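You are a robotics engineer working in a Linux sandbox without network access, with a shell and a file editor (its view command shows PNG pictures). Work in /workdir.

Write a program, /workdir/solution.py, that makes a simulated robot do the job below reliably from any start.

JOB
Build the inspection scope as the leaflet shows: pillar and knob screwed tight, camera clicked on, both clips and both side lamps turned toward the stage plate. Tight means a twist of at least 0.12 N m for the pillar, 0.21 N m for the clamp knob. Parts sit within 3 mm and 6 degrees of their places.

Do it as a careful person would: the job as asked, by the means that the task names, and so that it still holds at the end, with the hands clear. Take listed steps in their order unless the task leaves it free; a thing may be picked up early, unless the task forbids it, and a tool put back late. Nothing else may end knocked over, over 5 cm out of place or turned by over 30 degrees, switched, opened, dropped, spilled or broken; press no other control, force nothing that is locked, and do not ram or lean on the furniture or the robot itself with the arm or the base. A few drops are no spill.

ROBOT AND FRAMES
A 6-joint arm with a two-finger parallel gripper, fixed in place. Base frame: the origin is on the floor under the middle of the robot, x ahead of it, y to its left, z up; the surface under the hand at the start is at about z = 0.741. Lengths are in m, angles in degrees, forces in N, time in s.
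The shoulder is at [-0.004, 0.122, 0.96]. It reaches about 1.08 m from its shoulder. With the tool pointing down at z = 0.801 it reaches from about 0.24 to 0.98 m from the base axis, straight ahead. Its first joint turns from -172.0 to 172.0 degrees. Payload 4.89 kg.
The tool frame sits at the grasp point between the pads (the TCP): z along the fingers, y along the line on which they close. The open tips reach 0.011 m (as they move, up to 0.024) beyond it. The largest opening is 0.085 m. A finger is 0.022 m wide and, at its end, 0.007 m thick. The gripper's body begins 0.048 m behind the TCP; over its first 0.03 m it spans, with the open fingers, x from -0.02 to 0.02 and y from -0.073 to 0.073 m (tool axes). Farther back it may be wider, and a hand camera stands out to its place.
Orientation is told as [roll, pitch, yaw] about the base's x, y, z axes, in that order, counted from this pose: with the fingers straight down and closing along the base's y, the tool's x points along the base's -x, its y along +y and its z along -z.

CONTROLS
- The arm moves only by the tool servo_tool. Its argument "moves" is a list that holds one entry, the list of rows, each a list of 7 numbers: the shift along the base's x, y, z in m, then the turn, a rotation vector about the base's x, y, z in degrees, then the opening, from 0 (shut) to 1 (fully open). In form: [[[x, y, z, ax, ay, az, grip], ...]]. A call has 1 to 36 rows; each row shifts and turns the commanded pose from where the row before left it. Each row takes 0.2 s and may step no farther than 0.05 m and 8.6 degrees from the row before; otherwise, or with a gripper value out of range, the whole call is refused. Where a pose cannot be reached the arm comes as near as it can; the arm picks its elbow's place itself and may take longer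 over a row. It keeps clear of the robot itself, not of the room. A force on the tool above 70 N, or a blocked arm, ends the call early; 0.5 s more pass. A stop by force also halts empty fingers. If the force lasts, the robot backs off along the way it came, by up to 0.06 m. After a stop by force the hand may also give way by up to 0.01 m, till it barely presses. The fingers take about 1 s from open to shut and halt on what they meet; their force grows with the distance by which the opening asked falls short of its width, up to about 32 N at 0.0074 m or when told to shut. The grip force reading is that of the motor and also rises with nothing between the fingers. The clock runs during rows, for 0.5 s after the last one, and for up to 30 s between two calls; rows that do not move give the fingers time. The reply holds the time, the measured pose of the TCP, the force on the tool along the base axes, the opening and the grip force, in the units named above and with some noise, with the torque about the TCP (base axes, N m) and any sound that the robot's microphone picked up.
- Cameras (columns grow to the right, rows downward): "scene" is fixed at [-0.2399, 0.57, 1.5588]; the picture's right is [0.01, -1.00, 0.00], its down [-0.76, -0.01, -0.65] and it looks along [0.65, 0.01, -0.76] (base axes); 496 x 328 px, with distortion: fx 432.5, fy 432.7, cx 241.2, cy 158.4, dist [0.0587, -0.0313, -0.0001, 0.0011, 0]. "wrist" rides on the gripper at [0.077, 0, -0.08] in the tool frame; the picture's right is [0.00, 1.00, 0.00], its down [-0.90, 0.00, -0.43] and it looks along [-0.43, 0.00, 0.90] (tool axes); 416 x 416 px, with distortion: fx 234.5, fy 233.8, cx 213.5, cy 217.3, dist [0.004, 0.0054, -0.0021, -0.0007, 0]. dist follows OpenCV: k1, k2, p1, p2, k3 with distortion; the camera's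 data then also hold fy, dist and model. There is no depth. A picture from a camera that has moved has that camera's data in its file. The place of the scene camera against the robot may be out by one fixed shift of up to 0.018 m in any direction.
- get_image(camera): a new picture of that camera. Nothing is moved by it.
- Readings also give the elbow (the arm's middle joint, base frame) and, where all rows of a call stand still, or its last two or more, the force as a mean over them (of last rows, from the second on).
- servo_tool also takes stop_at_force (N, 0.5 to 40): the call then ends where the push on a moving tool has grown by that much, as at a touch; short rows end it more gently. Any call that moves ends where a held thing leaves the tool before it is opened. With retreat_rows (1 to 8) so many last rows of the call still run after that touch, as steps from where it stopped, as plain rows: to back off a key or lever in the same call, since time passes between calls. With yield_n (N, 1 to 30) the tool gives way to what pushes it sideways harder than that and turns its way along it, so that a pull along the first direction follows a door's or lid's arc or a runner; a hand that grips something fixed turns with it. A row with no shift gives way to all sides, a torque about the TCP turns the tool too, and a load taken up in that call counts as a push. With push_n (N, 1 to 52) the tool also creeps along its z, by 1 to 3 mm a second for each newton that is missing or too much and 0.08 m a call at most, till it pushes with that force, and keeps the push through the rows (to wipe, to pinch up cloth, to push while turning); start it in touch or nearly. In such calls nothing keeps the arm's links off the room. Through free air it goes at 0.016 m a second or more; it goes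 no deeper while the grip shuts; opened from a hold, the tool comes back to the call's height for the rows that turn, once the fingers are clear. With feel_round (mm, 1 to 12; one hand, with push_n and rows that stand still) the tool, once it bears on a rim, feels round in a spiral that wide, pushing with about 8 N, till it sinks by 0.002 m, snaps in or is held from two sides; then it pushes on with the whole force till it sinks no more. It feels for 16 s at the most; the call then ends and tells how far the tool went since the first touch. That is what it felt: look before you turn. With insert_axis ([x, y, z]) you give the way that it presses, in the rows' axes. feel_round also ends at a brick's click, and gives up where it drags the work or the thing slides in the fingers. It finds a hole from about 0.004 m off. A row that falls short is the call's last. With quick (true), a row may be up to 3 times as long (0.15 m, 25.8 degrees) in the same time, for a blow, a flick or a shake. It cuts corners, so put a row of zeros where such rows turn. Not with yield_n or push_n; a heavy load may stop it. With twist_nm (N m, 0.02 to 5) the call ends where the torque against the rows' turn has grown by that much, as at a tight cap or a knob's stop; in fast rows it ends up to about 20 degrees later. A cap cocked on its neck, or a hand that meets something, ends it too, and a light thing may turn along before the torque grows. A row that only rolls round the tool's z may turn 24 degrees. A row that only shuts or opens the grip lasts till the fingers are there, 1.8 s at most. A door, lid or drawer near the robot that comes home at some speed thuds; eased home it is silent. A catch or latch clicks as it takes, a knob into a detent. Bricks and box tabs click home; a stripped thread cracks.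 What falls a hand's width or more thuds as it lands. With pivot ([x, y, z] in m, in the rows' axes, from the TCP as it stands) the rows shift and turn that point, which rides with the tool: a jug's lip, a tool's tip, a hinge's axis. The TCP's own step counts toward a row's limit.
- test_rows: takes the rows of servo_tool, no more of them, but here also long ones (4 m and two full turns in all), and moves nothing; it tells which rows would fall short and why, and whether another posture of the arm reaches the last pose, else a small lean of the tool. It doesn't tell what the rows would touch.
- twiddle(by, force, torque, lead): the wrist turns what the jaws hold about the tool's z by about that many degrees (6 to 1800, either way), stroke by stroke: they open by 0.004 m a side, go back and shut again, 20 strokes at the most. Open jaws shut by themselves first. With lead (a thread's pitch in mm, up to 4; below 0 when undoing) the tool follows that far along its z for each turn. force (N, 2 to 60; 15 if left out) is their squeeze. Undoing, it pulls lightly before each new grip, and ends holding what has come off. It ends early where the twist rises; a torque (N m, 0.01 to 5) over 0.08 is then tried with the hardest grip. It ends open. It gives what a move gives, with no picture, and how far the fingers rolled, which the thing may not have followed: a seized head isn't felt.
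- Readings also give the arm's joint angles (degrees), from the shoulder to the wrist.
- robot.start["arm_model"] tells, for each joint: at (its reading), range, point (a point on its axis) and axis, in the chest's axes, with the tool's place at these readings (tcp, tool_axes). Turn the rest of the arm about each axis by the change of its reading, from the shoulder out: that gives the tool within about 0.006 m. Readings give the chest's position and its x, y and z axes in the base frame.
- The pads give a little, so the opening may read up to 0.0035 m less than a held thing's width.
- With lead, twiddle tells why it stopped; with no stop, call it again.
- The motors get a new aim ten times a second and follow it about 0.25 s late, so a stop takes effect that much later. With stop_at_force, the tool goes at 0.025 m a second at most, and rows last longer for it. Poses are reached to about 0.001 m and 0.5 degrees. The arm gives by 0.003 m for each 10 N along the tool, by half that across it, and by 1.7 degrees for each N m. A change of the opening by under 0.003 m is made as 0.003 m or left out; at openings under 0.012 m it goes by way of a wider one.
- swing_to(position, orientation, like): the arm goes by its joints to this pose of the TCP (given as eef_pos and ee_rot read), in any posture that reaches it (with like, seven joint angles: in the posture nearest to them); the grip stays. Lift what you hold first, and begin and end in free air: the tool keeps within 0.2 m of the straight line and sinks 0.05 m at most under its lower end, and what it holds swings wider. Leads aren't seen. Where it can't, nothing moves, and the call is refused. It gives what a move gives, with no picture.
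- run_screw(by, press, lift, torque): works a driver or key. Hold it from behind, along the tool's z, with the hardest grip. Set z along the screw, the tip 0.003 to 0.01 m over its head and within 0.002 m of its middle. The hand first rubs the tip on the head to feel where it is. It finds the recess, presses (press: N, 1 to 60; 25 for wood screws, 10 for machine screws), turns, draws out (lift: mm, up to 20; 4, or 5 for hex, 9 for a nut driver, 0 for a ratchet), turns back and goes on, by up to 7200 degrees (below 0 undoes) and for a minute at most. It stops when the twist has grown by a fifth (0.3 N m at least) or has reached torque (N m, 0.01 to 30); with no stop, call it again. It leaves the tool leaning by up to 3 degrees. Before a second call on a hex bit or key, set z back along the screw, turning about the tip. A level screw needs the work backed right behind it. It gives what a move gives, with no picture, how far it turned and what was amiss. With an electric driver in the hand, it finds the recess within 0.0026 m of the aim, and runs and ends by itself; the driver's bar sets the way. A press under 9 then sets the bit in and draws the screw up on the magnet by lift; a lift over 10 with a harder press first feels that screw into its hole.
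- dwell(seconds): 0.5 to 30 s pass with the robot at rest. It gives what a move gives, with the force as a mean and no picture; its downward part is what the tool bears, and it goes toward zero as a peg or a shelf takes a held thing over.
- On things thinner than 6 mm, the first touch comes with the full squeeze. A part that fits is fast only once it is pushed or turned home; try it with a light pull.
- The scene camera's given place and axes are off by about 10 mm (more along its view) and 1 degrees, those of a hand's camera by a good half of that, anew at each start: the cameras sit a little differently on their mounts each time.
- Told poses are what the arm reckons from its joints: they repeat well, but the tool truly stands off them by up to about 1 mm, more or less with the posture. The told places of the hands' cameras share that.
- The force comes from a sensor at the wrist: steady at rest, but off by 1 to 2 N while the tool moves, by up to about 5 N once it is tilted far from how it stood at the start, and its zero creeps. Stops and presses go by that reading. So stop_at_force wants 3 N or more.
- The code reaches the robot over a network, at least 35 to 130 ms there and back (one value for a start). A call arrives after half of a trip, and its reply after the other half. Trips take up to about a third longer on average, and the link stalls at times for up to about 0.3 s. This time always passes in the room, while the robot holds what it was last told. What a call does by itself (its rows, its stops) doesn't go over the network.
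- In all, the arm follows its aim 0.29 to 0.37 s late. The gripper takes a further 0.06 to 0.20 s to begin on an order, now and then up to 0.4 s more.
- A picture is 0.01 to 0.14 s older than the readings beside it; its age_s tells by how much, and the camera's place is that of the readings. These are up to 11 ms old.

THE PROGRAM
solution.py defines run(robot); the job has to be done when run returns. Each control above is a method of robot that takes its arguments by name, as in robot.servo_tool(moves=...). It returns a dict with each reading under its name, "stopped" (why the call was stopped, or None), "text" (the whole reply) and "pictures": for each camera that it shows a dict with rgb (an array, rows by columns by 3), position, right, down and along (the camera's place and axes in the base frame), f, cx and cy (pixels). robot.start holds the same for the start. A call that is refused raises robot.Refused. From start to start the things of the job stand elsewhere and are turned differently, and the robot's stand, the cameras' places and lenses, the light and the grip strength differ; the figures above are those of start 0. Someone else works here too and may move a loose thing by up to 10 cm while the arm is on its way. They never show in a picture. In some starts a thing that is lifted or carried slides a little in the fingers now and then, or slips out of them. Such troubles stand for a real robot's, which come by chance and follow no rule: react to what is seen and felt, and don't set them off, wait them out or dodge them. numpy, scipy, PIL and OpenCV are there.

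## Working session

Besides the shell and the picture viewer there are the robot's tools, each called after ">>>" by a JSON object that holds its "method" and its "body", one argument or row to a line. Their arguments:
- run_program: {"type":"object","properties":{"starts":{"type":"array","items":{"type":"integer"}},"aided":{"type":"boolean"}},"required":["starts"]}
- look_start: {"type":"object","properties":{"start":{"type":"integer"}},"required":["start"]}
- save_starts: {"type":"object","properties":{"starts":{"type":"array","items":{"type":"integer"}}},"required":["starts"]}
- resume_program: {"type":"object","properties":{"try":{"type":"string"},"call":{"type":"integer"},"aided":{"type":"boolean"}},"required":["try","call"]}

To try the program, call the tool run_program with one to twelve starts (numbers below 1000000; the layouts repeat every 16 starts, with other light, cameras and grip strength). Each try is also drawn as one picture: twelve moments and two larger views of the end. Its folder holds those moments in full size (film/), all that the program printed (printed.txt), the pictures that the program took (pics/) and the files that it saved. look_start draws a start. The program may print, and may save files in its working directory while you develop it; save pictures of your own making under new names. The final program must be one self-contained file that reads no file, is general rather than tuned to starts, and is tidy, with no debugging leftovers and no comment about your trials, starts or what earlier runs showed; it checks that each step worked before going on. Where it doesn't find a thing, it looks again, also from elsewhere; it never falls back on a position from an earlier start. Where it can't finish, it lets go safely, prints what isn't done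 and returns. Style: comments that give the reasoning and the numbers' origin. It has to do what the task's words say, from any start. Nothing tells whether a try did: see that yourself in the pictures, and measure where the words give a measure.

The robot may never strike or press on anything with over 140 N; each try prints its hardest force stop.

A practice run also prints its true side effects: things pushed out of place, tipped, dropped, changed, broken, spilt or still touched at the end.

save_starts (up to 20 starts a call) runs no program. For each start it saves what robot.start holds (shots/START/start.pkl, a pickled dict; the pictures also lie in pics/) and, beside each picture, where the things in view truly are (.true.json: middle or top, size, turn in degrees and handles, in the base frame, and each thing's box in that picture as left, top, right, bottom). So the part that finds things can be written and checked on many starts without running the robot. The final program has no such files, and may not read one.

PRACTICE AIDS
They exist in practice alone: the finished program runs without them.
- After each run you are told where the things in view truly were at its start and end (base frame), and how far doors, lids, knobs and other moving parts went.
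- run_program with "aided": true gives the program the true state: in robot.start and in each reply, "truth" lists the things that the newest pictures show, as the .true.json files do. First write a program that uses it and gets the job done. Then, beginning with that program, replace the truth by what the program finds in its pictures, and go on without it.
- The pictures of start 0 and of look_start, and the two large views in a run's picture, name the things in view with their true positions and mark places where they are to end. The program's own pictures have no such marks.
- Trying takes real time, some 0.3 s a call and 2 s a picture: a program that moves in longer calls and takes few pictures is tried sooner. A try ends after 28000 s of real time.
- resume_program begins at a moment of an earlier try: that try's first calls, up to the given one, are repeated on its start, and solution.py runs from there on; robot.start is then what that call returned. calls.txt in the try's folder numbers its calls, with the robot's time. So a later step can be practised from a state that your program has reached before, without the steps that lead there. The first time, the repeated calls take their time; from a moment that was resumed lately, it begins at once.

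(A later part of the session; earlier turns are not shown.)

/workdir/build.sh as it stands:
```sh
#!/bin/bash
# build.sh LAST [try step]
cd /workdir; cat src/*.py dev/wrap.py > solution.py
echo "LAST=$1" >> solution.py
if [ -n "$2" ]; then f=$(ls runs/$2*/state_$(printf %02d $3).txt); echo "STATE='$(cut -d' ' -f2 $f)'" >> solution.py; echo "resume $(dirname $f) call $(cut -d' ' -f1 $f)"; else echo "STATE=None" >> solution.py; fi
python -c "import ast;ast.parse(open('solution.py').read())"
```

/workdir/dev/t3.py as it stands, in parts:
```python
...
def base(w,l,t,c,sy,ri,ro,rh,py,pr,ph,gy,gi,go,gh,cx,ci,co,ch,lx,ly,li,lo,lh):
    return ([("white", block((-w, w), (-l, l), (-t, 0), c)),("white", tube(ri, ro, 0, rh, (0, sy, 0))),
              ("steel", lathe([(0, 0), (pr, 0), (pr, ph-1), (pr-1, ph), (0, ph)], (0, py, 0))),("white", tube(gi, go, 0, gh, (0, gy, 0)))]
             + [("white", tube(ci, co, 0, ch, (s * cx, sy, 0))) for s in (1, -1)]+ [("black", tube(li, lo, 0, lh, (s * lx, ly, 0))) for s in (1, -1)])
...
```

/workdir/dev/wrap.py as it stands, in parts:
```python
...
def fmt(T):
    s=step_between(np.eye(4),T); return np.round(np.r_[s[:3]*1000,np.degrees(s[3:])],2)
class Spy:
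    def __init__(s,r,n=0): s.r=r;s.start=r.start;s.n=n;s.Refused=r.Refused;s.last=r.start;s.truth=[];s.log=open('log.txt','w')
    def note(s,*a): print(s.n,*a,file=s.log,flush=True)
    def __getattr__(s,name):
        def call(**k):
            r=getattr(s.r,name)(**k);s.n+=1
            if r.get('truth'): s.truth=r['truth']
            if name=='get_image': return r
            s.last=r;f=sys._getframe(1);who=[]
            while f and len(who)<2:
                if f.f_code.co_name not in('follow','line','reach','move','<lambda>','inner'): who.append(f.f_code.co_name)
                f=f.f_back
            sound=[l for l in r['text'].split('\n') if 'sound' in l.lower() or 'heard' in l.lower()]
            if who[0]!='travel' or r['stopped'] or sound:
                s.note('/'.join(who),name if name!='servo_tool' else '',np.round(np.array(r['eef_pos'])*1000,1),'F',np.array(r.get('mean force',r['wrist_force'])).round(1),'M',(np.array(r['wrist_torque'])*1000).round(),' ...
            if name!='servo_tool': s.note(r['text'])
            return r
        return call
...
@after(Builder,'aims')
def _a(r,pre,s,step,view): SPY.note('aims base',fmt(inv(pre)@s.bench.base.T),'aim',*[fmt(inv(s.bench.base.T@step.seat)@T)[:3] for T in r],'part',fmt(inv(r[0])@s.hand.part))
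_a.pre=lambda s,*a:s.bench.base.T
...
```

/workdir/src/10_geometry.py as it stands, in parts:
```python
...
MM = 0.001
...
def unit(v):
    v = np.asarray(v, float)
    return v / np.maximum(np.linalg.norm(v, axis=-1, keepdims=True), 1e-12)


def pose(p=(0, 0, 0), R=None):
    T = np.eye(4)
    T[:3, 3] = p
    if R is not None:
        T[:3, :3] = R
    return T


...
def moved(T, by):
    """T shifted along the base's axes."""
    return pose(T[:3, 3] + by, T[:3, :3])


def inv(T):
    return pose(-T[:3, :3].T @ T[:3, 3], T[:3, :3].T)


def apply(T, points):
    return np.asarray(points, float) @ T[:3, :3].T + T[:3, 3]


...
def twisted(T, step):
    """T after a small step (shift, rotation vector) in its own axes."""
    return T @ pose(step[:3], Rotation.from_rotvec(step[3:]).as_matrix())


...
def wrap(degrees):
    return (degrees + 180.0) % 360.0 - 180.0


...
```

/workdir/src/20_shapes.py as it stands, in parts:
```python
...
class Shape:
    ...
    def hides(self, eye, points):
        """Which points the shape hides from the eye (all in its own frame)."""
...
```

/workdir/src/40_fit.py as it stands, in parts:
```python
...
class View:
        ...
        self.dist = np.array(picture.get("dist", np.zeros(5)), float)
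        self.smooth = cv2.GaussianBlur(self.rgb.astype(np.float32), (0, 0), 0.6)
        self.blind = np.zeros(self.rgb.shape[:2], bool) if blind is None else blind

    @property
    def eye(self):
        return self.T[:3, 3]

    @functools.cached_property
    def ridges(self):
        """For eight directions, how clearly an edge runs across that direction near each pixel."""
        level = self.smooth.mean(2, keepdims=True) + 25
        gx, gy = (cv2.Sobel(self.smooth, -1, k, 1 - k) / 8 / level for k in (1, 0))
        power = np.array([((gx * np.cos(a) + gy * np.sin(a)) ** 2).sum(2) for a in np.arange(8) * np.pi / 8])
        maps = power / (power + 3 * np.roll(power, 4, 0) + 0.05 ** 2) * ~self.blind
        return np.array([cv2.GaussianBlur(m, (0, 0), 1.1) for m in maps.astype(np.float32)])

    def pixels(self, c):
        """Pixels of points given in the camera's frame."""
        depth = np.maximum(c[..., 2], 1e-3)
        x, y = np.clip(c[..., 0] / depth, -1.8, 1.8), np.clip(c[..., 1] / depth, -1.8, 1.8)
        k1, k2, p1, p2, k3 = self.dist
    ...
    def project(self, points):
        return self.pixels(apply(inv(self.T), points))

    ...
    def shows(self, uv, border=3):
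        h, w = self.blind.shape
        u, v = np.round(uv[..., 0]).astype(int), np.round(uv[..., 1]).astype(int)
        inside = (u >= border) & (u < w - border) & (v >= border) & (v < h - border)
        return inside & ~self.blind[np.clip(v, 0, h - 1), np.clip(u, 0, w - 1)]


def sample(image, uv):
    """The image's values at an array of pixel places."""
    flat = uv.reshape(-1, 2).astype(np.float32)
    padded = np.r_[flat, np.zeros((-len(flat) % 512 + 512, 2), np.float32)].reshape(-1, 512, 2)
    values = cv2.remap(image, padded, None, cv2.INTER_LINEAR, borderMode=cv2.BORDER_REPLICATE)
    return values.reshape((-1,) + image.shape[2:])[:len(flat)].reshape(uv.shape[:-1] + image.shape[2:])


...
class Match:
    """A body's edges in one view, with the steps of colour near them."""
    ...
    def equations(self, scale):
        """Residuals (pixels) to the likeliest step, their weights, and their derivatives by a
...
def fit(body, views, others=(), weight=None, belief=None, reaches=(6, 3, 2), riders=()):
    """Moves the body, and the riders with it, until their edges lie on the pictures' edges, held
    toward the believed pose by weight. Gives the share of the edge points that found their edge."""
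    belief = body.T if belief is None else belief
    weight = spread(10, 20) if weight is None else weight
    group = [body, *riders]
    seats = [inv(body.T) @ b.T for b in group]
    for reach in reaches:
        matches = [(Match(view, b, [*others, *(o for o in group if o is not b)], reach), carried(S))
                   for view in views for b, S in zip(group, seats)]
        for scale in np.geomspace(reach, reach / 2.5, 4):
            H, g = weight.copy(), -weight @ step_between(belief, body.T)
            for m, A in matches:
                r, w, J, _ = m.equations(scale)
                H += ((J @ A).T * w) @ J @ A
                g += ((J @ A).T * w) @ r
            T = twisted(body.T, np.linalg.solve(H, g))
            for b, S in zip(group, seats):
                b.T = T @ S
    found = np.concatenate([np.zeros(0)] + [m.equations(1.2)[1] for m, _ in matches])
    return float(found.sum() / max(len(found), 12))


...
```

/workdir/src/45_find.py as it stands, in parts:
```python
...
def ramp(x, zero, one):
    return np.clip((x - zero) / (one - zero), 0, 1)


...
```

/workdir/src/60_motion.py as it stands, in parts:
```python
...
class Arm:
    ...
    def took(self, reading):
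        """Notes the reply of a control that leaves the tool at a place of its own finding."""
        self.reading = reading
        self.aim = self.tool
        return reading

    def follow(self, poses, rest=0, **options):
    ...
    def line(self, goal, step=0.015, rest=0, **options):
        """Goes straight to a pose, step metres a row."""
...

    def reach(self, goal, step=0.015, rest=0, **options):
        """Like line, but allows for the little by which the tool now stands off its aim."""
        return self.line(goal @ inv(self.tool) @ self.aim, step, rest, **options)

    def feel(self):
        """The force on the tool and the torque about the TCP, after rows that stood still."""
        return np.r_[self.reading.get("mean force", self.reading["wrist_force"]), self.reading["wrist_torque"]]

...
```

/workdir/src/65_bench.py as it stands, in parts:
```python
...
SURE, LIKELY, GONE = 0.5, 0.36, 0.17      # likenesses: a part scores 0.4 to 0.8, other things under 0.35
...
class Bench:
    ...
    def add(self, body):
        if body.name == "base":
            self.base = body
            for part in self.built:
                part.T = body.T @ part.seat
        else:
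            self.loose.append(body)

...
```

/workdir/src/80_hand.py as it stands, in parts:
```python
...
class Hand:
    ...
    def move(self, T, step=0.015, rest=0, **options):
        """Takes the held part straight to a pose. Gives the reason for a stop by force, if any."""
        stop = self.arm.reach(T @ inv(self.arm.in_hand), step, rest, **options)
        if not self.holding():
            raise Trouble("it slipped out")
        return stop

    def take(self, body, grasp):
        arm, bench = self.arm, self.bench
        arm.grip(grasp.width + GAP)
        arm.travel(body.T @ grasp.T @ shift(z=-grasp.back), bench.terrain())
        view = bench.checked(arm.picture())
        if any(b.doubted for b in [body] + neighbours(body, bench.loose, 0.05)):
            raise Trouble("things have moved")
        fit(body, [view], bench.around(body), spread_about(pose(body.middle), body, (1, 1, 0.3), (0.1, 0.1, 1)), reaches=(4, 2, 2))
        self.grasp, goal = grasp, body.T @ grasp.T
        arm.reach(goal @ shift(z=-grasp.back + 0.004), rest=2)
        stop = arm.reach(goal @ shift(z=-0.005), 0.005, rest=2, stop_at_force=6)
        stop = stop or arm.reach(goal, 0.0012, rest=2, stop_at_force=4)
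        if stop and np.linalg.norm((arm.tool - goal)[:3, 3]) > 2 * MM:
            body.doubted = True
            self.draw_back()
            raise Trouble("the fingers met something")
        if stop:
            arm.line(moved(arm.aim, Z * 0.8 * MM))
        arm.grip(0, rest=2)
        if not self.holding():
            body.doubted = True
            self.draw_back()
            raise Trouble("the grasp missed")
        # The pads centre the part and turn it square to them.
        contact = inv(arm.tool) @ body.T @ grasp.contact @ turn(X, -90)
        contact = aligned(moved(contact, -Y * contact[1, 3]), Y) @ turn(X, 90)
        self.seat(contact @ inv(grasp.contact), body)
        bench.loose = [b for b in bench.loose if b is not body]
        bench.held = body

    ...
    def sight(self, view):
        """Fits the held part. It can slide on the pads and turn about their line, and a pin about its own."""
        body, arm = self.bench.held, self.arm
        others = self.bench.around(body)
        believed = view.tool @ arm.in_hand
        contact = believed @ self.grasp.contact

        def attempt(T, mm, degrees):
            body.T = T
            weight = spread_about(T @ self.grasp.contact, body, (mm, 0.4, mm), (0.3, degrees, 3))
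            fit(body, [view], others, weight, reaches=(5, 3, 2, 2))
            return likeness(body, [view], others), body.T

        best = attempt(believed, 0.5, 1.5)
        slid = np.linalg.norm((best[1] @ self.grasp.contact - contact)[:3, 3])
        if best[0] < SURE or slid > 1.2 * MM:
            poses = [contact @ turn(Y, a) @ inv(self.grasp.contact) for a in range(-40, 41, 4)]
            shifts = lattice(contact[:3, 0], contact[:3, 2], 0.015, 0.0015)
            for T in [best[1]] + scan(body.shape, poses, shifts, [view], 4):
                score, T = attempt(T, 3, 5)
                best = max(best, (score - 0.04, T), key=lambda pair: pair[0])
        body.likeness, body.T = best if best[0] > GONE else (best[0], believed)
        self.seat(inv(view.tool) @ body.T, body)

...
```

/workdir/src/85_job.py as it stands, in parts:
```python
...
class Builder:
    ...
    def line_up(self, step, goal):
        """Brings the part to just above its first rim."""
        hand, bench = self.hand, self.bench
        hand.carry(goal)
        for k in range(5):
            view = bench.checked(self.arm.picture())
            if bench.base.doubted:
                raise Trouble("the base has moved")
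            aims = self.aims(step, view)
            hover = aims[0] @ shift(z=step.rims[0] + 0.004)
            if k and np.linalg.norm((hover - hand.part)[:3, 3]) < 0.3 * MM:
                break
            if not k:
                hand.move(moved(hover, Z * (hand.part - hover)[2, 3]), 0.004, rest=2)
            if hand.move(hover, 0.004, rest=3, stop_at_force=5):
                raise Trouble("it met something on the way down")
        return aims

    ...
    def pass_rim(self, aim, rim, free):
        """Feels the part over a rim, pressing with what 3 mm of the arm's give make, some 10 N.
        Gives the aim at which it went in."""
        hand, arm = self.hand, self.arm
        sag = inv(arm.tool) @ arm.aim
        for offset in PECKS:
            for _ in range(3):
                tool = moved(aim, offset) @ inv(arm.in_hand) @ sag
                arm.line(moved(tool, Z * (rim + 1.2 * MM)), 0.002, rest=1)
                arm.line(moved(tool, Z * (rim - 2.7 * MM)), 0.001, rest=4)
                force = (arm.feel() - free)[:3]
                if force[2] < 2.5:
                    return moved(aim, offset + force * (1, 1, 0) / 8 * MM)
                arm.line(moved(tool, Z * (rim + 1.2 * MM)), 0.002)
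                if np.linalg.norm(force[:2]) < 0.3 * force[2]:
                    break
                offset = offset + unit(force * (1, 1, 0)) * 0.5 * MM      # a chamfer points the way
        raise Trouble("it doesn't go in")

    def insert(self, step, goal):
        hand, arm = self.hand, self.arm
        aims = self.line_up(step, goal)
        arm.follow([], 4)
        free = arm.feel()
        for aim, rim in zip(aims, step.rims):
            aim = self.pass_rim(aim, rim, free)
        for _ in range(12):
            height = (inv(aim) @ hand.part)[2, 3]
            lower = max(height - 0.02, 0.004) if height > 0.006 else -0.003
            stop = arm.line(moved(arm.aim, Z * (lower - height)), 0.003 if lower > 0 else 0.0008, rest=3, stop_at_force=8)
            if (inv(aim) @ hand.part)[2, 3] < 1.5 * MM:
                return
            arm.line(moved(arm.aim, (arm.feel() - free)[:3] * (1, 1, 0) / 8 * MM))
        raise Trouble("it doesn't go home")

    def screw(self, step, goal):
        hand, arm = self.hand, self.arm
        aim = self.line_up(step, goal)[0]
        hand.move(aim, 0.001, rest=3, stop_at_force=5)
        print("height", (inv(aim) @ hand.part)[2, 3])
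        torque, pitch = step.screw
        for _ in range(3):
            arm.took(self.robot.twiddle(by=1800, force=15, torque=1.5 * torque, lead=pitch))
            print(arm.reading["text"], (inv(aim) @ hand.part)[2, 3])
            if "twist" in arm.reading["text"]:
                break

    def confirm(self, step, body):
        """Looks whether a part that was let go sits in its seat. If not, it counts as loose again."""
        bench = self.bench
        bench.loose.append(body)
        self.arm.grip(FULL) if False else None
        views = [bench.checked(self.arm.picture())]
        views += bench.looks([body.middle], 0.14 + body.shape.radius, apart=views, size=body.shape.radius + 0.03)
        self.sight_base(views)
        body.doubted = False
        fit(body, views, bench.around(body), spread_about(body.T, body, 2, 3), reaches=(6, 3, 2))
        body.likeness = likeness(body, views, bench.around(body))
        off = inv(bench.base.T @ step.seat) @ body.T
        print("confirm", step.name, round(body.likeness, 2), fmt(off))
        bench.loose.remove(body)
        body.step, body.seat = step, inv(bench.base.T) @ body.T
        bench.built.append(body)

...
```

```bash
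cd /workdir && python - <<'E'
import cv2,numpy as np
ims=[cv2.imread(f'runs/010_start7/o_{n:04d}.png') for n in (45,47,50,52)]
print([i.shape for i in ims])
cv2.imwrite('v/a.png',np.hstack(ims))
E
ls runs/010_start7/pics | tail -5; sed -n '/^def likeness/,/^class Finder/p' src/45_find.py; cat src/50_arm.py | sed -n 1,75p
```

```text
[(320, 320, 3), (320, 320, 3), (320, 320, 3), (320, 320, 3)]
065_wrist.png
067_wrist.json
067_wrist.png
069_wrist.json
069_wrist.png
def likeness(body, views, others=()):
    """How well views bear a body out, from 0 to 1: each of its solids must have its edges, running
    the right way, and its colour."""
    s = body.shape
    edges, colours = np.zeros((2, 2, len(s.colours)))         # for each solid: found, and sought
    pick = np.arange(0, len(s.skin), max(1, len(s.skin) // 150))
    for view in views:
        m = Match(view, body, others, 2)
        residuals, weights = m.equations(1.3)[:2]
        at, n = m.e.uv + m.e.normal * residuals[:, None], m.e.normal
        across, along = (((sample(view.smooth, at + d) - sample(view.smooth, at - d)) ** 2).sum(1)
                         for d in (n * 0.8, n[:, ::-1] * (0.8, -0.8)))
        np.add.at(edges[0], s.solid[m.e.index], weights * across / (across + 2 * along + 1e-3))
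        np.add.at(edges[1], s.solid[m.e.index], 1)
        eye, points = apply(inv(body.T), view.eye), apply(body.T, s.skin[pick])
        uv = view.project(points)
        seen = ((unit(eye - s.skin[pick]) * s.skin_normals[pick]).sum(1) > 0.3) & view.shows(uv)
        seen[seen] = ~s.hides(eye, s.skin[pick[seen]])
        for other in others:
            seen[seen] = ~other.hides(view.eye, points[seen])
        for k, name in enumerate(s.colours):
            values = sample(view.colours[name], uv[seen & (s.skin_solid[pick] == k)])
            colours[:, k] += values.sum(), len(values)
    if not edges[1].any():
        return 0.0
    scores = (edges[0] / (edges[1] + 3) + 0.02) * (0.15 + 0.85 * ramp((colours[0] + 0.4) / (colours[1] + 1), 0, 0.5))
    return float(np.exp(np.average(np.log(scores), weights=np.sqrt(edges[1]))))


def neighbours(body, bodies, reach=0.12):
    return [b for b in bodies if b is not body and b.shape is not MAT
            and np.linalg.norm(b.middle - body.middle) < b.shape.radius + body.shape.radius + reach]


class Finder:


# ---------------------------------------------------------------- the hand and the arm

FULL = 0.0853                        # the opening that the fingers read when wide open
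DOWN = pose(R=np.diag([-1.0, 1.0, -1.0]))      # the tool at roll = pitch = yaw = 0
LENS = shift(0.077, 0, -0.080) @ turn(Y, -25.54) @ turn(Z, 90)      # the hand camera, in the tool's frame
PAD_LENGTH, PAD_WIDTH = 0.0375, 0.022


def tip_reach(opening):
    """How far the tips stand beyond the TCP: each finger swings on a link of 57.5 mm, which
    gives the stated 11 mm when open and 24 mm when shut."""
    return 0.011 - 0.044 + np.sqrt(0.0575 ** 2 - (0.037 - (FULL - opening) / 2) ** 2)


class Box:
    def __init__(self, T, half):
        self.T, self.half = T, np.asarray(half, float)
        self.corners = apply(T, self.half * (np.indices((2, 2, 2)).reshape(3, -1).T * 2 - 1))

    def distance(self, points):
        """Distance to the box, below zero inside it."""
        q = np.abs((points - self.T[:3, 3]) @ self.T[:3, :3]) - self.half
        return np.linalg.norm(np.maximum(q, 0), axis=-1) + np.minimum(q.max(-1), 0)

    def wire(self, pitch):
        """Points along the box's edges."""
        c = self.corners
        return np.concatenate([np.linspace(c[i], c[i + k], 2 + int(np.linalg.norm(c[i] - c[i + k]) / pitch))
                               for k in (1, 2, 4) for i in range(8) if not i & k])

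    def shell(self, pitch):
        """Points on the box's faces."""
        axes = [np.linspace(-h, h, 2 + int(2 * h / pitch)) for h in self.half]
        grid = np.stack(np.meshgrid(*axes), -1).reshape(-1, 3)
        return apply(self.T, grid[(np.abs(grid) > self.half - 1e-9).any(1)])


def link(a, b, width, thickness):
    """A box from a to b, which are (y, z) in the tool's frame, in mm; its width lies along x."""
    a, b = np.array([0.0, *a]), np.array([0.0, *b])
    along = unit(b - a)
    return Box(pose((a + b) / 2 * MM, np.c_[X, np.cross(along, X), along]),
               np.array([width, thickness, np.linalg.norm(b - a)]) / 2 * MM)


@functools.lru_cache(maxsize=None)
def hand_boxes(tenths):
    """The hand's +y half at an opening in tenths of a mm, as measured in pictures of it: pad,
    finger back, knuckle, outer link, inner link, palm; then the camera and its strut."""
    h, tip = tenths / 20, tip_reach(tenths * 1e-4) / MM
    elbow = (54 + 0.26 * h, -62 - 0.62 * h)
    return [link((h + 3.3, tip - 37.5), (h + 3.3, tip), 22, 6.6),
            link((h + 8, tip - 42), (h + 8, tip - 4), 16, 9),
            link((h + 14.5, tip - 54), (h + 14.5, tip - 37.5), 29, 25),
            link((h + 21, tip - 42), elbow, 29, 19),
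            link((13.2, -80), (h + 7.6, tip - 41), 39, 13),
            link((0, -110), (0, -62), 38, 76),
            Box(LENS @ shift(z=-0.013), (0.017, 0.017, 0.016)),
            Box(shift(0.052, 0, -0.115) @ turn(Y, -28), (0.025, 0.008, 0.007))]


@functools.lru_cache(maxsize=None)
def hand_points(millimetres):
    """Points on the fingers, and on the rest of the hand, at an opening."""
    boxes = hand_boxes(10 * millimetres)
    fingers = np.concatenate([p for b in boxes[:2] for p in (b.wire(3 * MM), b.shell(7 * MM))])
    rest = np.concatenate([b.shell(8 * MM) for b in boxes[2:6]])
    camera = np.concatenate([b.shell(8 * MM) for b in boxes[6:]])
    return np.r_[fingers, fingers * (1, -1, 1)], np.r_[rest, rest * (1, -1, 1), camera]


def blind_spots(view, tool, opening):
    """The pixels that the fingers and their links cover."""
```

View /workdir/v/a.png

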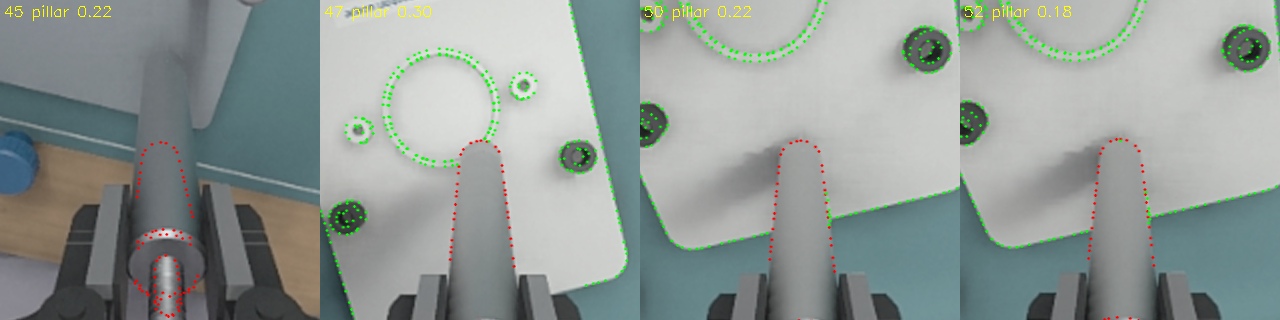

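```bash
cd /workdir && python - <<'E'
import re
def sub(f,a,b):
    s=open(f).read(); assert a in s,(f,a); open(f,'w').write(s.replace(a,b,1))
sub('src/10_geometry.py','''    return T @ pose(step[:3], Rotation.from_rotvec(step[3:]).as_matrix())''','''    return pose(apply(T, step[:3]), (Rotation.from_matrix(T[:3, :3]) * Rotation.from_rotvec(step[3:])).as_matrix())''')
sub('src/40_fit.py','''    seats = [inv(body.T) @ b.T for b in group]''','''    seats = [np.eye(4)] + [inv(body.T) @ b.T for b in riders]''')
s=open('src/45_find.py').read()
a=s.index('def likeness'); b=s.index('def neighbours')
s=s[:a]+'''def edges_found(body, views, others=()):
    """For each solid of a body, how many of its edge points lie on an edge that runs the right
    way, and how many were sought."""
    edges = np.zeros((2, len(body.shape.colours)))
    for view in views:
        m = Match(view, body, others, 2)
        residuals, weights = m.equations(1.3)[:2]
        at, n = m.e.uv + m.e.normal * residuals[:, None], m.e.normal
        across, along = (((sample(view.smooth, at + d) - sample(view.smooth, at - d)) ** 2).sum(1)
                         for d in (n * 0.8, n[:, ::-1] * (0.8, -0.8)))
        np.add.at(edges[0], body.shape.solid[m.e.index], weights * across / (across + 2 * along + 1e-3))
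        np.add.at(edges[1], body.shape.solid[m.e.index], 1)
    return edges


def sharpness(body, views, others=()):
    """The share of a body's edges that are found. It serves where the hand's shade spoils the colours."""
    found, sought = edges_found(body, views, others).sum(1)
    return float(found / (sought + 5))


def likeness(body, views, others=()):
    """How well views bear a body out, from 0 to 1: each of its solids must have its edges and its colour."""
    s = body.shape
    edges, colours = edges_found(body, views, others), np.zeros((2, len(s.colours)))
    pick = np.arange(0, len(s.skin), max(1, len(s.skin) // 150))
    for view in views:
        eye, points = apply(inv(body.T), view.eye), apply(body.T, s.skin[pick])
        uv = view.project(points)
        seen = ((unit(eye - s.skin[pick]) * s.skin_normals[pick]).sum(1) > 0.3) & view.shows(uv)
        seen[seen] = ~s.hides(eye, s.skin[pick[seen]])
        for other in others:
            seen[seen] = ~other.hides(view.eye, points[seen])
        for k, name in enumerate(s.colours):
            values = sample(view.colours[name], uv[seen & (s.skin_solid[pick] == k)])
            colours[:, k] += values.sum(), len(values)
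    if not edges[1].any():
        return 0.0
    scores = (edges[0] / (edges[1] + 3) + 0.02) * (0.15 + 0.85 * ramp((colours[0] + 0.4) / (colours[1] + 1), 0, 0.5))
    return float(np.exp(np.average(np.log(scores), weights=np.sqrt(edges[1]))))


'''+s[b:]
open('src/45_find.py','w').write(s)
sub('src/80_hand.py','return likeness(body, [view], others), body.T','return sharpness(body, [view], others), body.T')
sub('src/80_hand.py','''                best = max(best, (score - 0.04, T), key=lambda pair: pair[0])''','''                if score > max(0.4, best[0] + 0.03, held + 0.1):
                    best = score, T''')
sub('src/80_hand.py','''        if best[0] < SURE or slid > 1.2 * MM:
''','''        if best[0] < SURE or slid > 1.2 * MM:
            held = best[0]
''')
E
grep -n "mass_centre" -B3 -A3 src/20_shapes.py | head -40; ./build.sh 4 010_start7 0
```

```text
84-        self.triangles = np.concatenate(triangles) * MM
85-        self.triangle_solid = np.repeat(np.arange(len(solids)), [len(t) for t in triangles])
86-        volumes = np.linalg.det(self.triangles)
87:        self.mass_centre = volumes @ self.triangles.sum(1) / 4 / volumes.sum()
88-        self.skin, self.skin_normals, self.skin_solid = s[:, :3] * MM, s[:, 3:6], s[:, 6].astype(int)
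89-        self.colours = np.array([colour for colour, _ in solids])
90-        self.corners = np.unique(self.triangles.reshape(-1, 3).round(5), axis=0)
--
104-    def resting(self, down):
105-        """The pose in which it comes to rest on the level z = 0 when put down with this side."""
106-        faces, down = ConvexHull(self.corners).equations, unit(down)
107:        depth = -(faces[:, :3] @ self.mass_centre + faces[:, 3])
108-        for _ in range(8):                                   # it tips onto the face under its centre of mass
109-            down = faces[np.argmax(faces[:, :3] @ down / depth), :3]
110-        T = inv(aligned(np.eye(4), -down))
resume runs/010_start7 call 30
```

```bash
cd /workdir && python - <<'E'
def sub(f,a,b):
    s=open(f).read(); assert a in s,(f,a); open(f,'w').write(s.replace(a,b,1))
sub('src/20_shapes.py','''        volumes = np.linalg.det(self.triangles)
        self.mass_centre = volumes @ self.triangles.sum(1) / 4 / volumes.sum()
''','')
sub('src/20_shapes.py','''    def resting(self, down):''','''    @functools.cached_property
    def mass_centre(self):
        volumes = np.linalg.det(self.triangles)
        return volumes @ self.triangles.sum(1) / 4 / volumes.sum()

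    def resting(self, down):''')
E
./build.sh 4 010_start7 0; python -W error -c "import solution"
```

```text
resume runs/010_start7 call 30
```

>>> {"method": "resume_program", "body": {
  "try": "runs/010_start7",
  "call": 30
}}

```text
start 7: the program ran to its end; ended at 501 s after 160 calls; force stops 0; side effects: none; picture: runs/011_start7/film.png
truly, at the start (base frame, m): scope base middle [0.75, 0.014, 0.76], turned -90.0 degrees; stage plate middle [0.778, 0.279, 0.746], turned 98.0 degrees; stage clip middle [0.522, -0.114, 0.75], turned 67.0 degrees; side lamp middle [0.897, -0.11, 0.749], turned 69.0 degrees; stage clip middle [0.575, -0.053, 0.75], turned 146.0 degrees; side lamp middle [0.73, -0.255, 0.754], turned -134.0 degrees; guide rod middle [0.796, -0.258, 0.813], turned -90.0 degrees; long sleeve middle [0.494, -0.3, 0.772], turned 97.0 degrees; short sleeve middle [0.624, -0.201, 0.762], turned -1.0 degrees; ring lamp middle [0.753, 0.186, 0.751], turned -86.0 degrees; lens arm middle [0.571, 0.355, 0.753], turned 75.0 degrees; top washer middle [0.586, -0.322, 0.757], turned -90.0 degrees; zoom lens middle [0.614, 0.176, 0.789], turned -22.0 degrees; camera adapter middle [0.958, -0.306, 0.762], turned -77.0 degrees; pillar middle [0.796, -0.322, 0.821], turned -90.0 degrees; clamp knob middle [0.729, -0.396, 0.755], turned 50.0 degrees
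truly, at the end (base frame, m): scope base middle [0.75, 0.014, 0.76], turned -90.0 degrees; stage plate middle [0.728, 0.014, 0.76], turned 119.0 degrees; stage clip middle [0.522, -0.114, 0.75], turned 67.0 degrees; side lamp middle [0.897, -0.11, 0.749], turned 69.0 degrees; stage clip middle [0.575, -0.053, 0.75], turned 146.0 degrees; side lamp middle [0.73, -0.255, 0.754], turned -134.0 degrees; guide rod middle [0.838, 0.015, 0.822], turned 72.0 degrees; long sleeve middle [0.808, 0.014, 0.786], turned -122.0 degrees; short sleeve middle [0.624, -0.201, 0.762], turned -1.0 degrees; ring lamp middle [0.753, 0.186, 0.751], turned -86.0 degrees; lens arm middle [0.571, 0.355, 0.753], turned 75.0 degrees; top washer middle [0.586, -0.322, 0.757], turned -90.0 degrees; zoom lens middle [0.614, 0.176, 0.789], turned -22.0 degrees; camera adapter middle [0.958, -0.306, 0.762], turned -77.0 degrees; pillar middle [0.808, 0.014, 0.83], turned -15.0 degrees; clamp knob middle [0.729, -0.396, 0.755], turned 50.0 degrees
height 0.005696208839835237
time_s: 189.6
eef_pos: [0.8083, 0.0144, 0.8916]
ee_rot: [0.0, -0.7, -164.1]
wrist_force: [-0.3, -0.3, 1.0]
mean force: [-0.38, -0.41, 0.89]
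wrist_torque: [0.03, -0.02, -0.02]
gripper_width: 0.0312
grasp_force: 0.0
joint angles: [-9.1, 40.5, 0.0, 71.7, 111.6, 90.3, 155.0]
elbow: [0.334, -0.037, 1.283]
chest position: [-0.0, 0.0001, 0.9601]
chest axes: [[1.0, 0.0, 0.0], [0.0, 1.0, 0.0], [0.0, 0.0, 1.0]]
fingers rolled: 1050.0
strokes: 7 0.003611859835246145
time_s: 235.6
eef_pos: [0.8085, 0.0145, 0.8915]
ee_rot: [-0.6, 0.8, -16.2]
wrist_force: [-0.3, -0.1, 0.5]
mean force: [-0.51, -0.12, 0.61]
wrist_torque: [0.03, -0.05, -0.01]
gripper_width: 0.0304
grasp_force: 0.0
joint angles: [-9.0, 40.7, 0.0, 71.4, 111.2, 90.5, 7.2]
elbow: [0.3351, -0.0369, 1.2821]
chest position: [-0.0, 0.0001, 0.9601]
chest axes: [[1.0, 0.0, 0.0], [0.0, 1.0, 0.0], [0.0, 0.0, 1.0]]
fingers rolled: 379.0
strokes: 5
stopped: the twist at the wrist rose to the torque asked for 0.003502312644047101
confirm pillar 0.48 [ 0.2  -0.26  1.49 -0.26  0.06 60.08]
confirm rod 0.58 [ -0.18   0.    -0.25   0.34   0.22 165.03]
confirm plate 0.76 [-0.12 -0.51 -0.5  -0.1  -0.06 15.69]
confirm long sleeve 0.83 [  0.07   0.19   0.19   0.01   0.05 137.27]
```

```bash
cd /workdir && grep -v "^[a-z_ ]*:" runs/011_start7/log.txt | grep -v "take/fetch\|grip/take" | cut -c1-170 | sed -n 1,130p
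```

```text
30 ===== 0 pillar t=72
36 examine pillar True 0.51 [-0.09 -0.09  0.04  0.    0.01 -3.84] tilt 0 [320. -24.  80.]
36 plan pillar 0.1 lean 0/0 True [  0.     0.   106.28]
44 lift/fetch  [ 795.7 -322.3  894.9] F [-0.3  0.3 -2.9] M [-20.   0. -30.] w19.6 
45 sight pillar 0.34 [-0.05  0.42 -0.06  0.16  0.12 -0.08]
47 sight pillar 0.41 [ 0.13 -0.24 -0.18  0.11 -0.17 -0.04]
47 aims base [ 0.18  0.05  0.14 -0.02 -0.05 -0.01] aim [0. 0. 0.] part [ 0.47 -0.27 27.52  0.17 -0.19  0.  ]
48 line_up/screw  [807.7  13.9 915.1] F [-0.1  0.  -3. ] M [-20.   0.  10.] w19.6 
49 line_up/screw  [807.5  15.  902.8] F [ 0.   0.2 -3. ] M [-40.  10.   0.] w19.6 
50 sight pillar 0.44 [ 0.13 -0.32 -0.32  0.17 -0.03  0.26]
50 aims base [-0.53  0.1  -0.36  0.02  0.01  0.02] aim [0. 0. 0.] part [-0.64 -0.53 15.34  0.03  0.17 -0.  ]
51 line_up/screw  [808.7  15.2 903.7] F [-0.2  0.2 -3. ] M [-30. -30. -20.] w19.6 
52 sight pillar 0.45 [ 0.14 -0.07 -0.21  0.07  0.12  0.15]
52 aims base [ 0.18 -0.13  0.04 -0.01 -0.    0.01] aim [0. 0. 0.] part [ 0.21  0.49 16.    0.07  0.3   0.  ]
53 line_up/screw  [807.5  14.9 903.8] F [-0.4  0.2 -2.9] M [-30. -60.  10.] w19.6 
54 sight pillar 0.45 [ 0.05 -0.15 -0.07  0.11  0.08  0.17]
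54 aims base [ 0.16  0.16 -0.01 -0.   -0.02 -0.01] aim [0. 0. 0.] part [ 0.63 -0.28 16.05  0.16 -0.32 -0.  ]
55 line_up/screw  [807.3  16.  903.6] F [-0.2  0.  -2.5] M [ 50. -10.   0.] w19.6 
56 sight pillar 0.46 [ 0.03  0.   -0.18 -0.    0.1   0.07]
56 aims base [-0.1   0.05  0.07 -0.    0.01 -0.01] aim [0. 0. 0.] part [-1.18 -0.53 15.6  -0.3   0.17 -0.  ]
57 line_up/screw  [808.6  15.  903.8] F [-0.2  0.2 -2.9] M [-30. -50. -10.] w19.6 
58 screw/do  [808.4  14.7 893.7] F [-0.7  0.  -2.3] M [50.  0.  0.] w19.6 stopped in row 12: the force on the tool changed by as much as was asked; the commanded po
59 screw/do twiddle [808.3  14.4 891.6] F [-0.4 -0.4  0.9] M [ 30. -20. -20.] w31.2 
59 time_s: 189.6
60 screw/do twiddle [808.5  14.5 891.5] F [-0.5 -0.1  0.6] M [ 30. -50. -10.] w30.4 the twist at the wrist rose to the torque asked for
60 time_s: 235.6
61 grip/draw_back  [808.5  14.5 891.5] F [-0.5 -0.2  0.6] M [ 10. -80. -10.] w30.4 
62 draw_back/let_go  [809.1  14.8 939.4] F [-0.2 -0.1  0.1] M [ 20. -20. -10.] w30.4 
65 ===== 1 rod t=243
71 examine rod True 0.54 [ 0.3  -0.65  0.09 -0.22 -0.07 -0.31] tilt 0 [256. -24.  71.]
71 plan rod 0.4 lean 4/4 True [ -0.     0.   111.28]
79 lift/fetch  [ 793.4 -257.9  920.2] F [-0.   0.2 -0.6] M [-30.  20. -10.] w8.0 
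80 sight rod 0.57 [ 0.02  0.01 -0.03  0.19  0.02  0.01]
83 sight rod 0.53 [ 0.04 -0.06 -0.04  0.05 -0.15  0.06]
83 aims base [-0.1  -0.1   0.01 -0.01 -0.01 -0.02] aim [0. 0. 0.] part [-0.69 -0.76 37.09 -0.2   0.01 -0.  ]
84 line_up/insert  [840.2  15.4 928.3] F [-0.7 -0.   0.3] M [  20. -100.    0.] w8.0 
85 line_up/insert  [840.3  15.5 917.3] F [-0.2  0.   0. ] M [-30. -60. -10.] w8.0 
86 sight rod 0.48 [ 0.05 -0.03 -0.04  0.02 -0.11  0.07]
86 aims base [-0.07  0.19 -0.04  0.03 -0.03  0.02] aim [0. 0. 0.] part [ 0.66  0.24 25.86  0.07 -0.17 -0.  ]
87 line_up/insert  [840.5  14.4 917.5] F [-0.1 -0.2 -0.1] M [ 50.  10. -10.] w8.0 
88 sight rod 0.49 [ 0.03  0.   -0.04  0.01 -0.14  0.07]
88 aims base [ 0.05 -0.19  0.05 -0.02  0.01  0.  ] aim [0. 0. 0.] part [-0.15 -0.7  25.99 -0.08 -0.22  0.  ]
89 line_up/insert  [840.2  15.2 918.1] F [-0.1 -0.2 -0.2] M [ 30.   0. -10.] w8.0 
90 sight rod 0.49 [ 0.03 -0.05 -0.03 -0.03  0.08  0.04]
90 aims base [ 0.1   0.   -0.01  0.01  0.01 -0.03] aim [0. 0. 0.] part [ 0.55 -0.08 26.56 -0.01 -0.16 -0.  ]
91 line_up/insert  [840.3  15.3 916.9] F [-0.4 -0.1  0. ] M [   0. -100.    0.] w8.0 
92 sight rod 0.48 [ 0.11  0.07  0.03  0.03 -0.14  0.09]
92 aims base [-0.02  0.11  0.01 -0.02  0.01 -0.01] aim [0. 0. 0.] part [-0.71  0.18 25.42  0.08  0.46  0.  ]
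93 line_up/insert  [840.2  15.4 917.8] F [-0.4 -0.  -0.4] M [-20. -50.  10.] w8.0 
94 insert/do  [840.2  15.4 917.7] F [-0.3 -0.  -0.4] M [  0. -50.  10.] w8.0 
95 pass_rim/insert  [839.9  14.2 914.9] F [ 0.  -0.3 -0.2] M [30.  0. 10.] w8.0 
96 pass_rim/insert  [840.3  14.3 910.3] F [0.6 0.3 0.8] M [  40. -130.   10.] w8.0 
97 insert/do  [839.8  14.4 895.6] F [0.1 0.1 0. ] M [ 50.  10. -10.] w8.0 
98 insert/do  [839.8  14.4 895.6] F [ 0.2  0.1 -0.1] M [ 60. -20. -10.] w8.0 
99 insert/do  [840.2  14.4 891.6] F [-0.7  0.1  6.7] M [30. 60.  0.] w8.0 
100 grip/draw_back  [840.2  14.5 891.7] F [-0.2 -0.1  1. ] M [  0. -40.   0.] w17.6 
101 draw_back/let_go  [842.8  14.4 917.2] F [ 0.  -0.1 -0.3] M [10. 30. 10.] w17.6 
104 ===== 2 plate t=316
110 examine plate True 0.77 [ 0.06 -0.12 -0.23 -0.05  0.01 -9.01] tilt 0 [-281.  -42.    4.]
110 plan plate 2.6 lean 0/0 True [0. 0. 5.]
118 lift/fetch  [778.1 278.7 782. ] F [ 0.5 -0.  -0.4] M [-10.  70.  10.] w58.0 
119 sight plate 0.77 [ 0.45  0.14 -0.39 -0.16 -0.25  0.18]
121 sight plate 0.66 [ 0.16 -0.15  0.27  0.08  1.14  0.12]
121 aims base [-0.31 -0.17 -0.04 -0.08 -0.12 -0.01] aim [0. 0. 0.] part [ 1.12  0.32 17.53 -0.99 -0.24  0.  ]
122 line_up/insert  [726.9  13.6 799.8] F [-0.   0.1 -0.2] M [-10.   0. -10.] w58.0 
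123 line_up/insert  [727.5  14.  787.9] F [-0.4 -0.5 -0.1] M [ 60. -80.  10.] w58.0 
124 sight plate 0.63 [-0.02 -0.08  0.07  0.09  0.13  0.19]
124 aims base [ 0.3  -0.08 -0.   -0.    0.02 -0.  ] aim [0. 0. 0.] part [-0.2   0.38  6.91 -0.12 -0.14  0.  ]
125 line_up/insert  [726.8  13.6 788. ] F [-0.8 -0.4 -0.1] M [  50. -110.  -10.] w58.0 
126 sight plate 0.62 [-0.01  0.04  0.03  0.05  0.04 -0.21]
126 aims base [-0.09  0.09  0.09  0.01  0.02  0.01] aim [0. 0. 0.] part [ 0.01 -0.54  6.95 -0.19 -0.12 -0.  ]
127 line_up/insert  [727.6  13.8 787.9] F [-0.6 -0.5 -0.1] M [ 50. -80. -10.] w58.0 
128 sight plate 0.62 [-0.02 -0.04  0.01  0.06 -0.01 -0.  ]
128 aims base [ 0.21 -0.14 -0.07 -0.01 -0.02 -0.01] aim [0. 0. 0.] part [-0.09  0.47  6.93 -0.17 -0.04  0.  ]
129 line_up/insert  [726.9  13.4 788.6] F [ 0.  -0.5  0. ] M [60. 30.  0.] w58.0 
130 sight plate 0.60 [0.01 0.01 0.02 0.02 0.06 0.44]
130 aims base [-0.19  0.21 -0.06  0.    0.01  0.01] aim [0. 0. 0.] part [ 0.03 -0.34  7.72  0.27  0.39  0.  ]
131 line_up/insert  [726.8  13.6 788.5] F [ 0.1 -0.3 -0.4] M [50.  0.  0.] w58.0 
132 insert/do  [727.3  13.8 788.4] F [ 0.2  0.1 -0.3] M [-60.  50. -10.] w58.0 
133 pass_rim/insert  [727.4  14.  784.7] F [0.2 0.3 0.5] M [-40.  60. -10.] w58.0 
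134 pass_rim/insert  [727.4  14.  781. ] F [-0.1 -0.3  0.5] M [ 30.   0. -10.] w58.0 
135 insert/do  [727.7  14.  780.5] F [-0.9 -0.2  6.5] M [120. 120. -10.] w58.0 
136 grip/draw_back  [727.7  14.1 780.7] F [-0.1 -0.3  0.7] M [ 30.   0. -10.] w67.2 
137 draw_back/let_go  [726.7  13.7 797.9] F [ 0.2 -0.1  0.1] M [-10.  50.   0.] w67.2 
140 ===== 3 long sleeve t=374
146 examine long sleeve True 0.76 [-0.07 -0.05  0.26  0.03  0.02  0.11] tilt 7 [ 298. -326.   30.]
146 plan long sleeve 3.3 lean 33/40 True [ 0.31 -3.99 45.2 ]
154 lift/fetch  [ 501.  -300.1  821.1] F [-0.4  0.  -0.3] M [-10. -10. -20.] w29.5 
155 sight long sleeve 0.66 [ 0.15  0.04  0.04  0.05 -0.09  0.25]
158 sight long sleeve 0.77 [ 0.05  0.02 -0.05 -0.06 -0.05  0.21]
158 aims base [-0.23  0.08 -0.23  0.09  0.04 -0.09] aim [ 0.35 -0.47  0.  ] part [ -0.24  -0.57 164.2    0.06  -0.07  -0.  ]
159 line_up/insert  [799.   21.7 982.9] F [-0.3  0.1 -1. ] M [-50. -70.  30.] w29.5 
160 line_up/insert  [799.2  21.5 950.5] F [-0.1  0.3 -1.2] M [-80. -70. -20.] w29.5 
161 sight long sleeve 0.65 [-0.   -0.01  0.03  0.06 -0.06  0.03]
161 aims base [-0.06  0.17 -0.05 -0.02 -0.05  0.11] aim [ 0.24 -0.3   0.  ] part [ -0.31   0.05 131.8    0.14  -0.06  -0.  ]
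162 line_up/insert  [799.2  21.5 950.6] F [-0.   0.3 -1.2] M [-90. -60. -40.] w29.5 
163 sight long sleeve 0.65 [-0.    0.01  0.02  0.02 -0.01  0.  ]
163 aims base [ 0.   -0.03 -0.04  0.01  0.01 -0.01] aim [ 0.23 -0.29  0.  ] part [ -0.3    0.06 131.95   0.15  -0.03   0.  ]
164 line_up/insert  [799.2  21.6 950.5] F [-0.4  0.5 -1.2] M [-140. -110.    0.] w29.5 
165 sight long sleeve 0.64 [-0.04  0.03 -0.06  0.13  0.33  0.04]
165 aims base [-0.05 -0.28  0.09  0.03 -0.01 -0.05] aim [ 0.26 -0.35  0.  ] part [ -0.38  -0.96 131.76  -0.58   0.37   0.  ]
166 line_up/insert  [799.1  22.3 951.2] F [ 0.   0.4 -1.1] M [-130.  -50.  -50.] w29.5 
167 sight long sleeve 0.67 [ 0.07 -0.04 -0.04 -0.12 -0.52  0.17]
167 aims base [ 0.16  0.13 -0.18 -0.02  0.04 -0.01] aim [ 0.33 -0.34  0.  ] part [  0.73   1.21 132.5    0.53  -0.12  -0.  ]
168 line_up/insert  [799.3  21.4 950.8] F [-0.5 -0.2 -0.7] M [ -10. -100.   40.] w29.5 
169 insert/do  [799.3  21.4 950.9] F [-0.6 -0.2 -0.7] M [-30. -90.  30.] w29.5 
170 pass_rim/insert  [799.2  21.4 947.7] F [-0.1  0.  -0.7] M [-30. -60.  30.] w29.5 
171 pass_rim/insert  [799.3  21.4 943.6] F [-0.4 -0.4 -0.8] M [ 30. -80.  60.] w29.5 
172 insert/do  [799.2  21.4 923.7] F [ 0.2 -0.  -0.8] M [-20.  20.  10.] w29.5 
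173 insert/do  [799.2  21.4 923.8] F [ 0.2  0.  -0.9] M [-40. -10.  10.] w29.5 
174 insert/do  [799.1  21.4 903. ] F [-0.4  0.4 -0.4] M [-80. -20.   0.] w29.5 
175 insert/do  [799.1  21.4 903.1] F [-0.5  0.5 -0.3] M [-60. -30.  10.] w29.5 
176 insert/do  [799.1  21.3 883.1] F [ 0.1  0.6 -0.8] M [-100.  -50.  -50.] w29.5 
177 insert/do  [799.1  21.3 883.1] F [ 0.1  0.5 -1. ] M [-90. -50. -40.] w29.5 
178 insert/do  [799.2  21.3 862.6] F [ 0.   0.5 -0.4] M [-50.   0. -20.] w29.5 
179 insert/do  [799.2  21.3 862.6] F [ 0.2  0.4 -0.3] M [-60.  10. -30.] w29.5 
180 insert/do  [799.2  21.4 842.6] F [-0.5  0.4 -0.5] M [-60. -70.  20.] w29.5 
181 insert/do  [799.2  21.4 842.6] F [-0.4  0.2 -0.5] M [-50. -50.  10.] w29.5 
182 insert/do  [799.1  21.6 822.1] F [-0.1  0.  -0.6] M [-10. -20. -10.] w29.5 
183 insert/do  [799.1  21.6 822.2] F [ 0.1  0.  -0.5] M [-10. -20. -10.] w29.5 
184 insert/do  [798.9  21.8 818.8] F [-1.1  0.2  5.4] M [-60. -40.  50.] w29.5 
185 grip/draw_back  [798.9  21.8 818.9] F [-0.6  0.2 -0.5] M [ -30. -140.   60.] w39.6 
186 draw_back/let_go  [783.8  35.2 839.9] F [-0.4  0.3 -1.5] M [-130. -140.   10.] w39.6 
```

```bash
cd /workdir && python - <<'E'
def sub(f,a,b):
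    s=open(f).read(); assert a in s,(f,a); open(f,'w').write(s.replace(a,b,1))
s=open('src/60_motion.py').read()
a=s.index('    def reach('); b=s.index('    def feel(')
open('src/60_motion.py','w').write(s[:a]+s[b:])
s=open('src/80_hand.py').read().replace('arm.reach(','arm.line(');open('src/80_hand.py','w').write(s)
sub('src/85_job.py','''        sag = inv(arm.tool) @ arm.aim
''','')
sub('src/85_job.py',' @ inv(arm.in_hand) @ sag',' @ inv(arm.in_hand)')
sub('src/85_job.py','for k in range(5):','for k in range(3):')
sub('src/85_job.py','if k and np.linalg.norm((hover - hand.part)[:3, 3]) < 0.3 * MM:','if k == 2:')
sub('src/85_job.py','''            if (inv(aim) @ hand.part)[2, 3] < 1.5 * MM:
                return
            arm.line(moved(arm.aim, (arm.feel() - free)[:3] * (1, 1, 0) / 8 * MM))
''','''            if stop or lower < 0:
                if step.name in ("clip", "lamp", "camera"):
                    for _ in range(6):
                        arm.line(moved(arm.aim, -Z * 1.2 * MM), 0.0012, rest=3)
                        SPY.note("push", fmt(inv(aim) @ hand.part)[:3])
                        if arm.feel()[2] > 25:
                            break
                    arm.line(arm.tool, rest=2)
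                SPY.note("home", fmt(inv(aim) @ hand.part))
                return
''')
sub('src/85_job.py','print(arm.reading["text"], (inv(aim) @ hand.part)[2, 3])','SPY.note("twiddle", (inv(aim) @ hand.part)[2, 3])')
sub('src/85_job.py','print("confirm"','SPY.note("confirm"')
sub('src/85_job.py','print("height"','SPY.note("height"')
s=open('dev/wrap.py').read()
a=s.index("            sound=[l"); b=s.index("            return r\n        return call")
s=s[:a]+'''            extra=[l for l in r['text'].split('\\n') if l.split(':')[0] not in PLAIN and not l.startswith('stopped')]
            F=np.array(r.get('mean force',r['wrist_force']))
            if r['stopped'] or extra or np.linalg.norm(F)>4 or who[0] in LOUD:
                s.note('/'.join(who),np.round(np.array(r['eef_pos'])*1000,1),'F',F.round(1),'M',(np.array(r['wrist_torque'])*100).round().astype(int),'w%.1f'%(r['gripper_width']*1000),(r['stopped'] or '')[:60],*extra)
'''+s[b:]
s=s.replace("class Spy:","PLAIN={'time_s','eef_pos','ee_rot','wrist_force','mean force','wrist_torque','gripper_width','grasp_force','joint angles','elbow','chest position','chest axes'};LOUD={'pass_rim','stroke'}\nclass Spy:")
s=s.replace("'part',fmt(inv(r[0])@s.hand.part))","'part',fmt(inv(r[0])@s.hand.part)[:5],'lag',fmt(inv(s.arm.aim)@s.arm.tool))").replace("'aims base',fmt(inv(pre)@s.bench.base.T),","'aims base',fmt(inv(pre)@s.bench.base.T)[:3],")
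open('dev/wrap.py','w').write(s)
E
grep -m1 "stopped" -A0 runs/011_start7/calls.txt | cut -c1-300; ./build.sh 16 011_start7 4
```

```text
resume runs/011_start7 call 190
```

>>> {"method": "resume_program", "body": {
  "try": "runs/011_start7",
  "call": 190
}}

```text
start 7: the program ran to its end; ended at 1599 s after 485 calls; force stops 0; side effects: none; picture: runs/012_start7/film.png
truly, at the start (base frame, m): scope base middle [0.75, 0.014, 0.76], turned -90.0 degrees; stage plate middle [0.778, 0.279, 0.746], turned 98.0 degrees; stage clip middle [0.522, -0.114, 0.75], turned 67.0 degrees; side lamp middle [0.897, -0.11, 0.749], turned 69.0 degrees; stage clip middle [0.575, -0.053, 0.75], turned 146.0 degrees; side lamp middle [0.73, -0.255, 0.754], turned -134.0 degrees; guide rod middle [0.796, -0.258, 0.813], turned -90.0 degrees; long sleeve middle [0.494, -0.3, 0.772], turned 97.0 degrees; short sleeve middle [0.624, -0.201, 0.762], turned -1.0 degrees; ring lamp middle [0.753, 0.186, 0.751], turned -86.0 degrees; lens arm middle [0.571, 0.355, 0.753], turned 75.0 degrees; top washer middle [0.586, -0.322, 0.757], turned -90.0 degrees; zoom lens middle [0.614, 0.176, 0.789], turned -22.0 degrees; camera adapter middle [0.958, -0.306, 0.762], turned -77.0 degrees; pillar middle [0.796, -0.322, 0.821], turned -90.0 degrees; clamp knob middle [0.729, -0.396, 0.755], turned 50.0 degrees
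truly, at the end (base frame, m): scope base middle [0.75, 0.014, 0.76], turned -90.0 degrees; stage plate middle [0.728, 0.014, 0.76], turned 119.0 degrees; stage clip middle [0.728, -0.021, 0.767], turned 89.0 degrees; side lamp middle [0.786, 0.075, 0.792], turned -33.0 degrees; stage clip middle [0.727, 0.048, 0.767], turned -90.0 degrees; guide rod middle [0.838, 0.015, 0.822], turned 72.0 degrees; long sleeve middle [0.808, 0.014, 0.786], turned -123.0 degrees; short sleeve middle [0.808, 0.014, 0.849], turned -31.0 degrees; ring lamp middle [0.769, 0.015, 0.825], turned -91.0 degrees; lens arm middle [0.775, 0.015, 0.875], turned -91.0 degrees; top washer middle [0.809, 0.014, 0.889], turned -141.0 degrees; zoom lens middle [0.729, 0.016, 0.884], turned 99.0 degrees; camera adapter middle [0.729, 0.015, 0.933], turned 89.0 degrees; clamp knob middle [0.808, 0.014, 0.905], turned -167.0 degrees; video camera middle [0.729, 0.015, 0.974], turned -179.0 degrees; leaflet middle [1.068, 0.022, 0.875], turned -90.0 degrees
```

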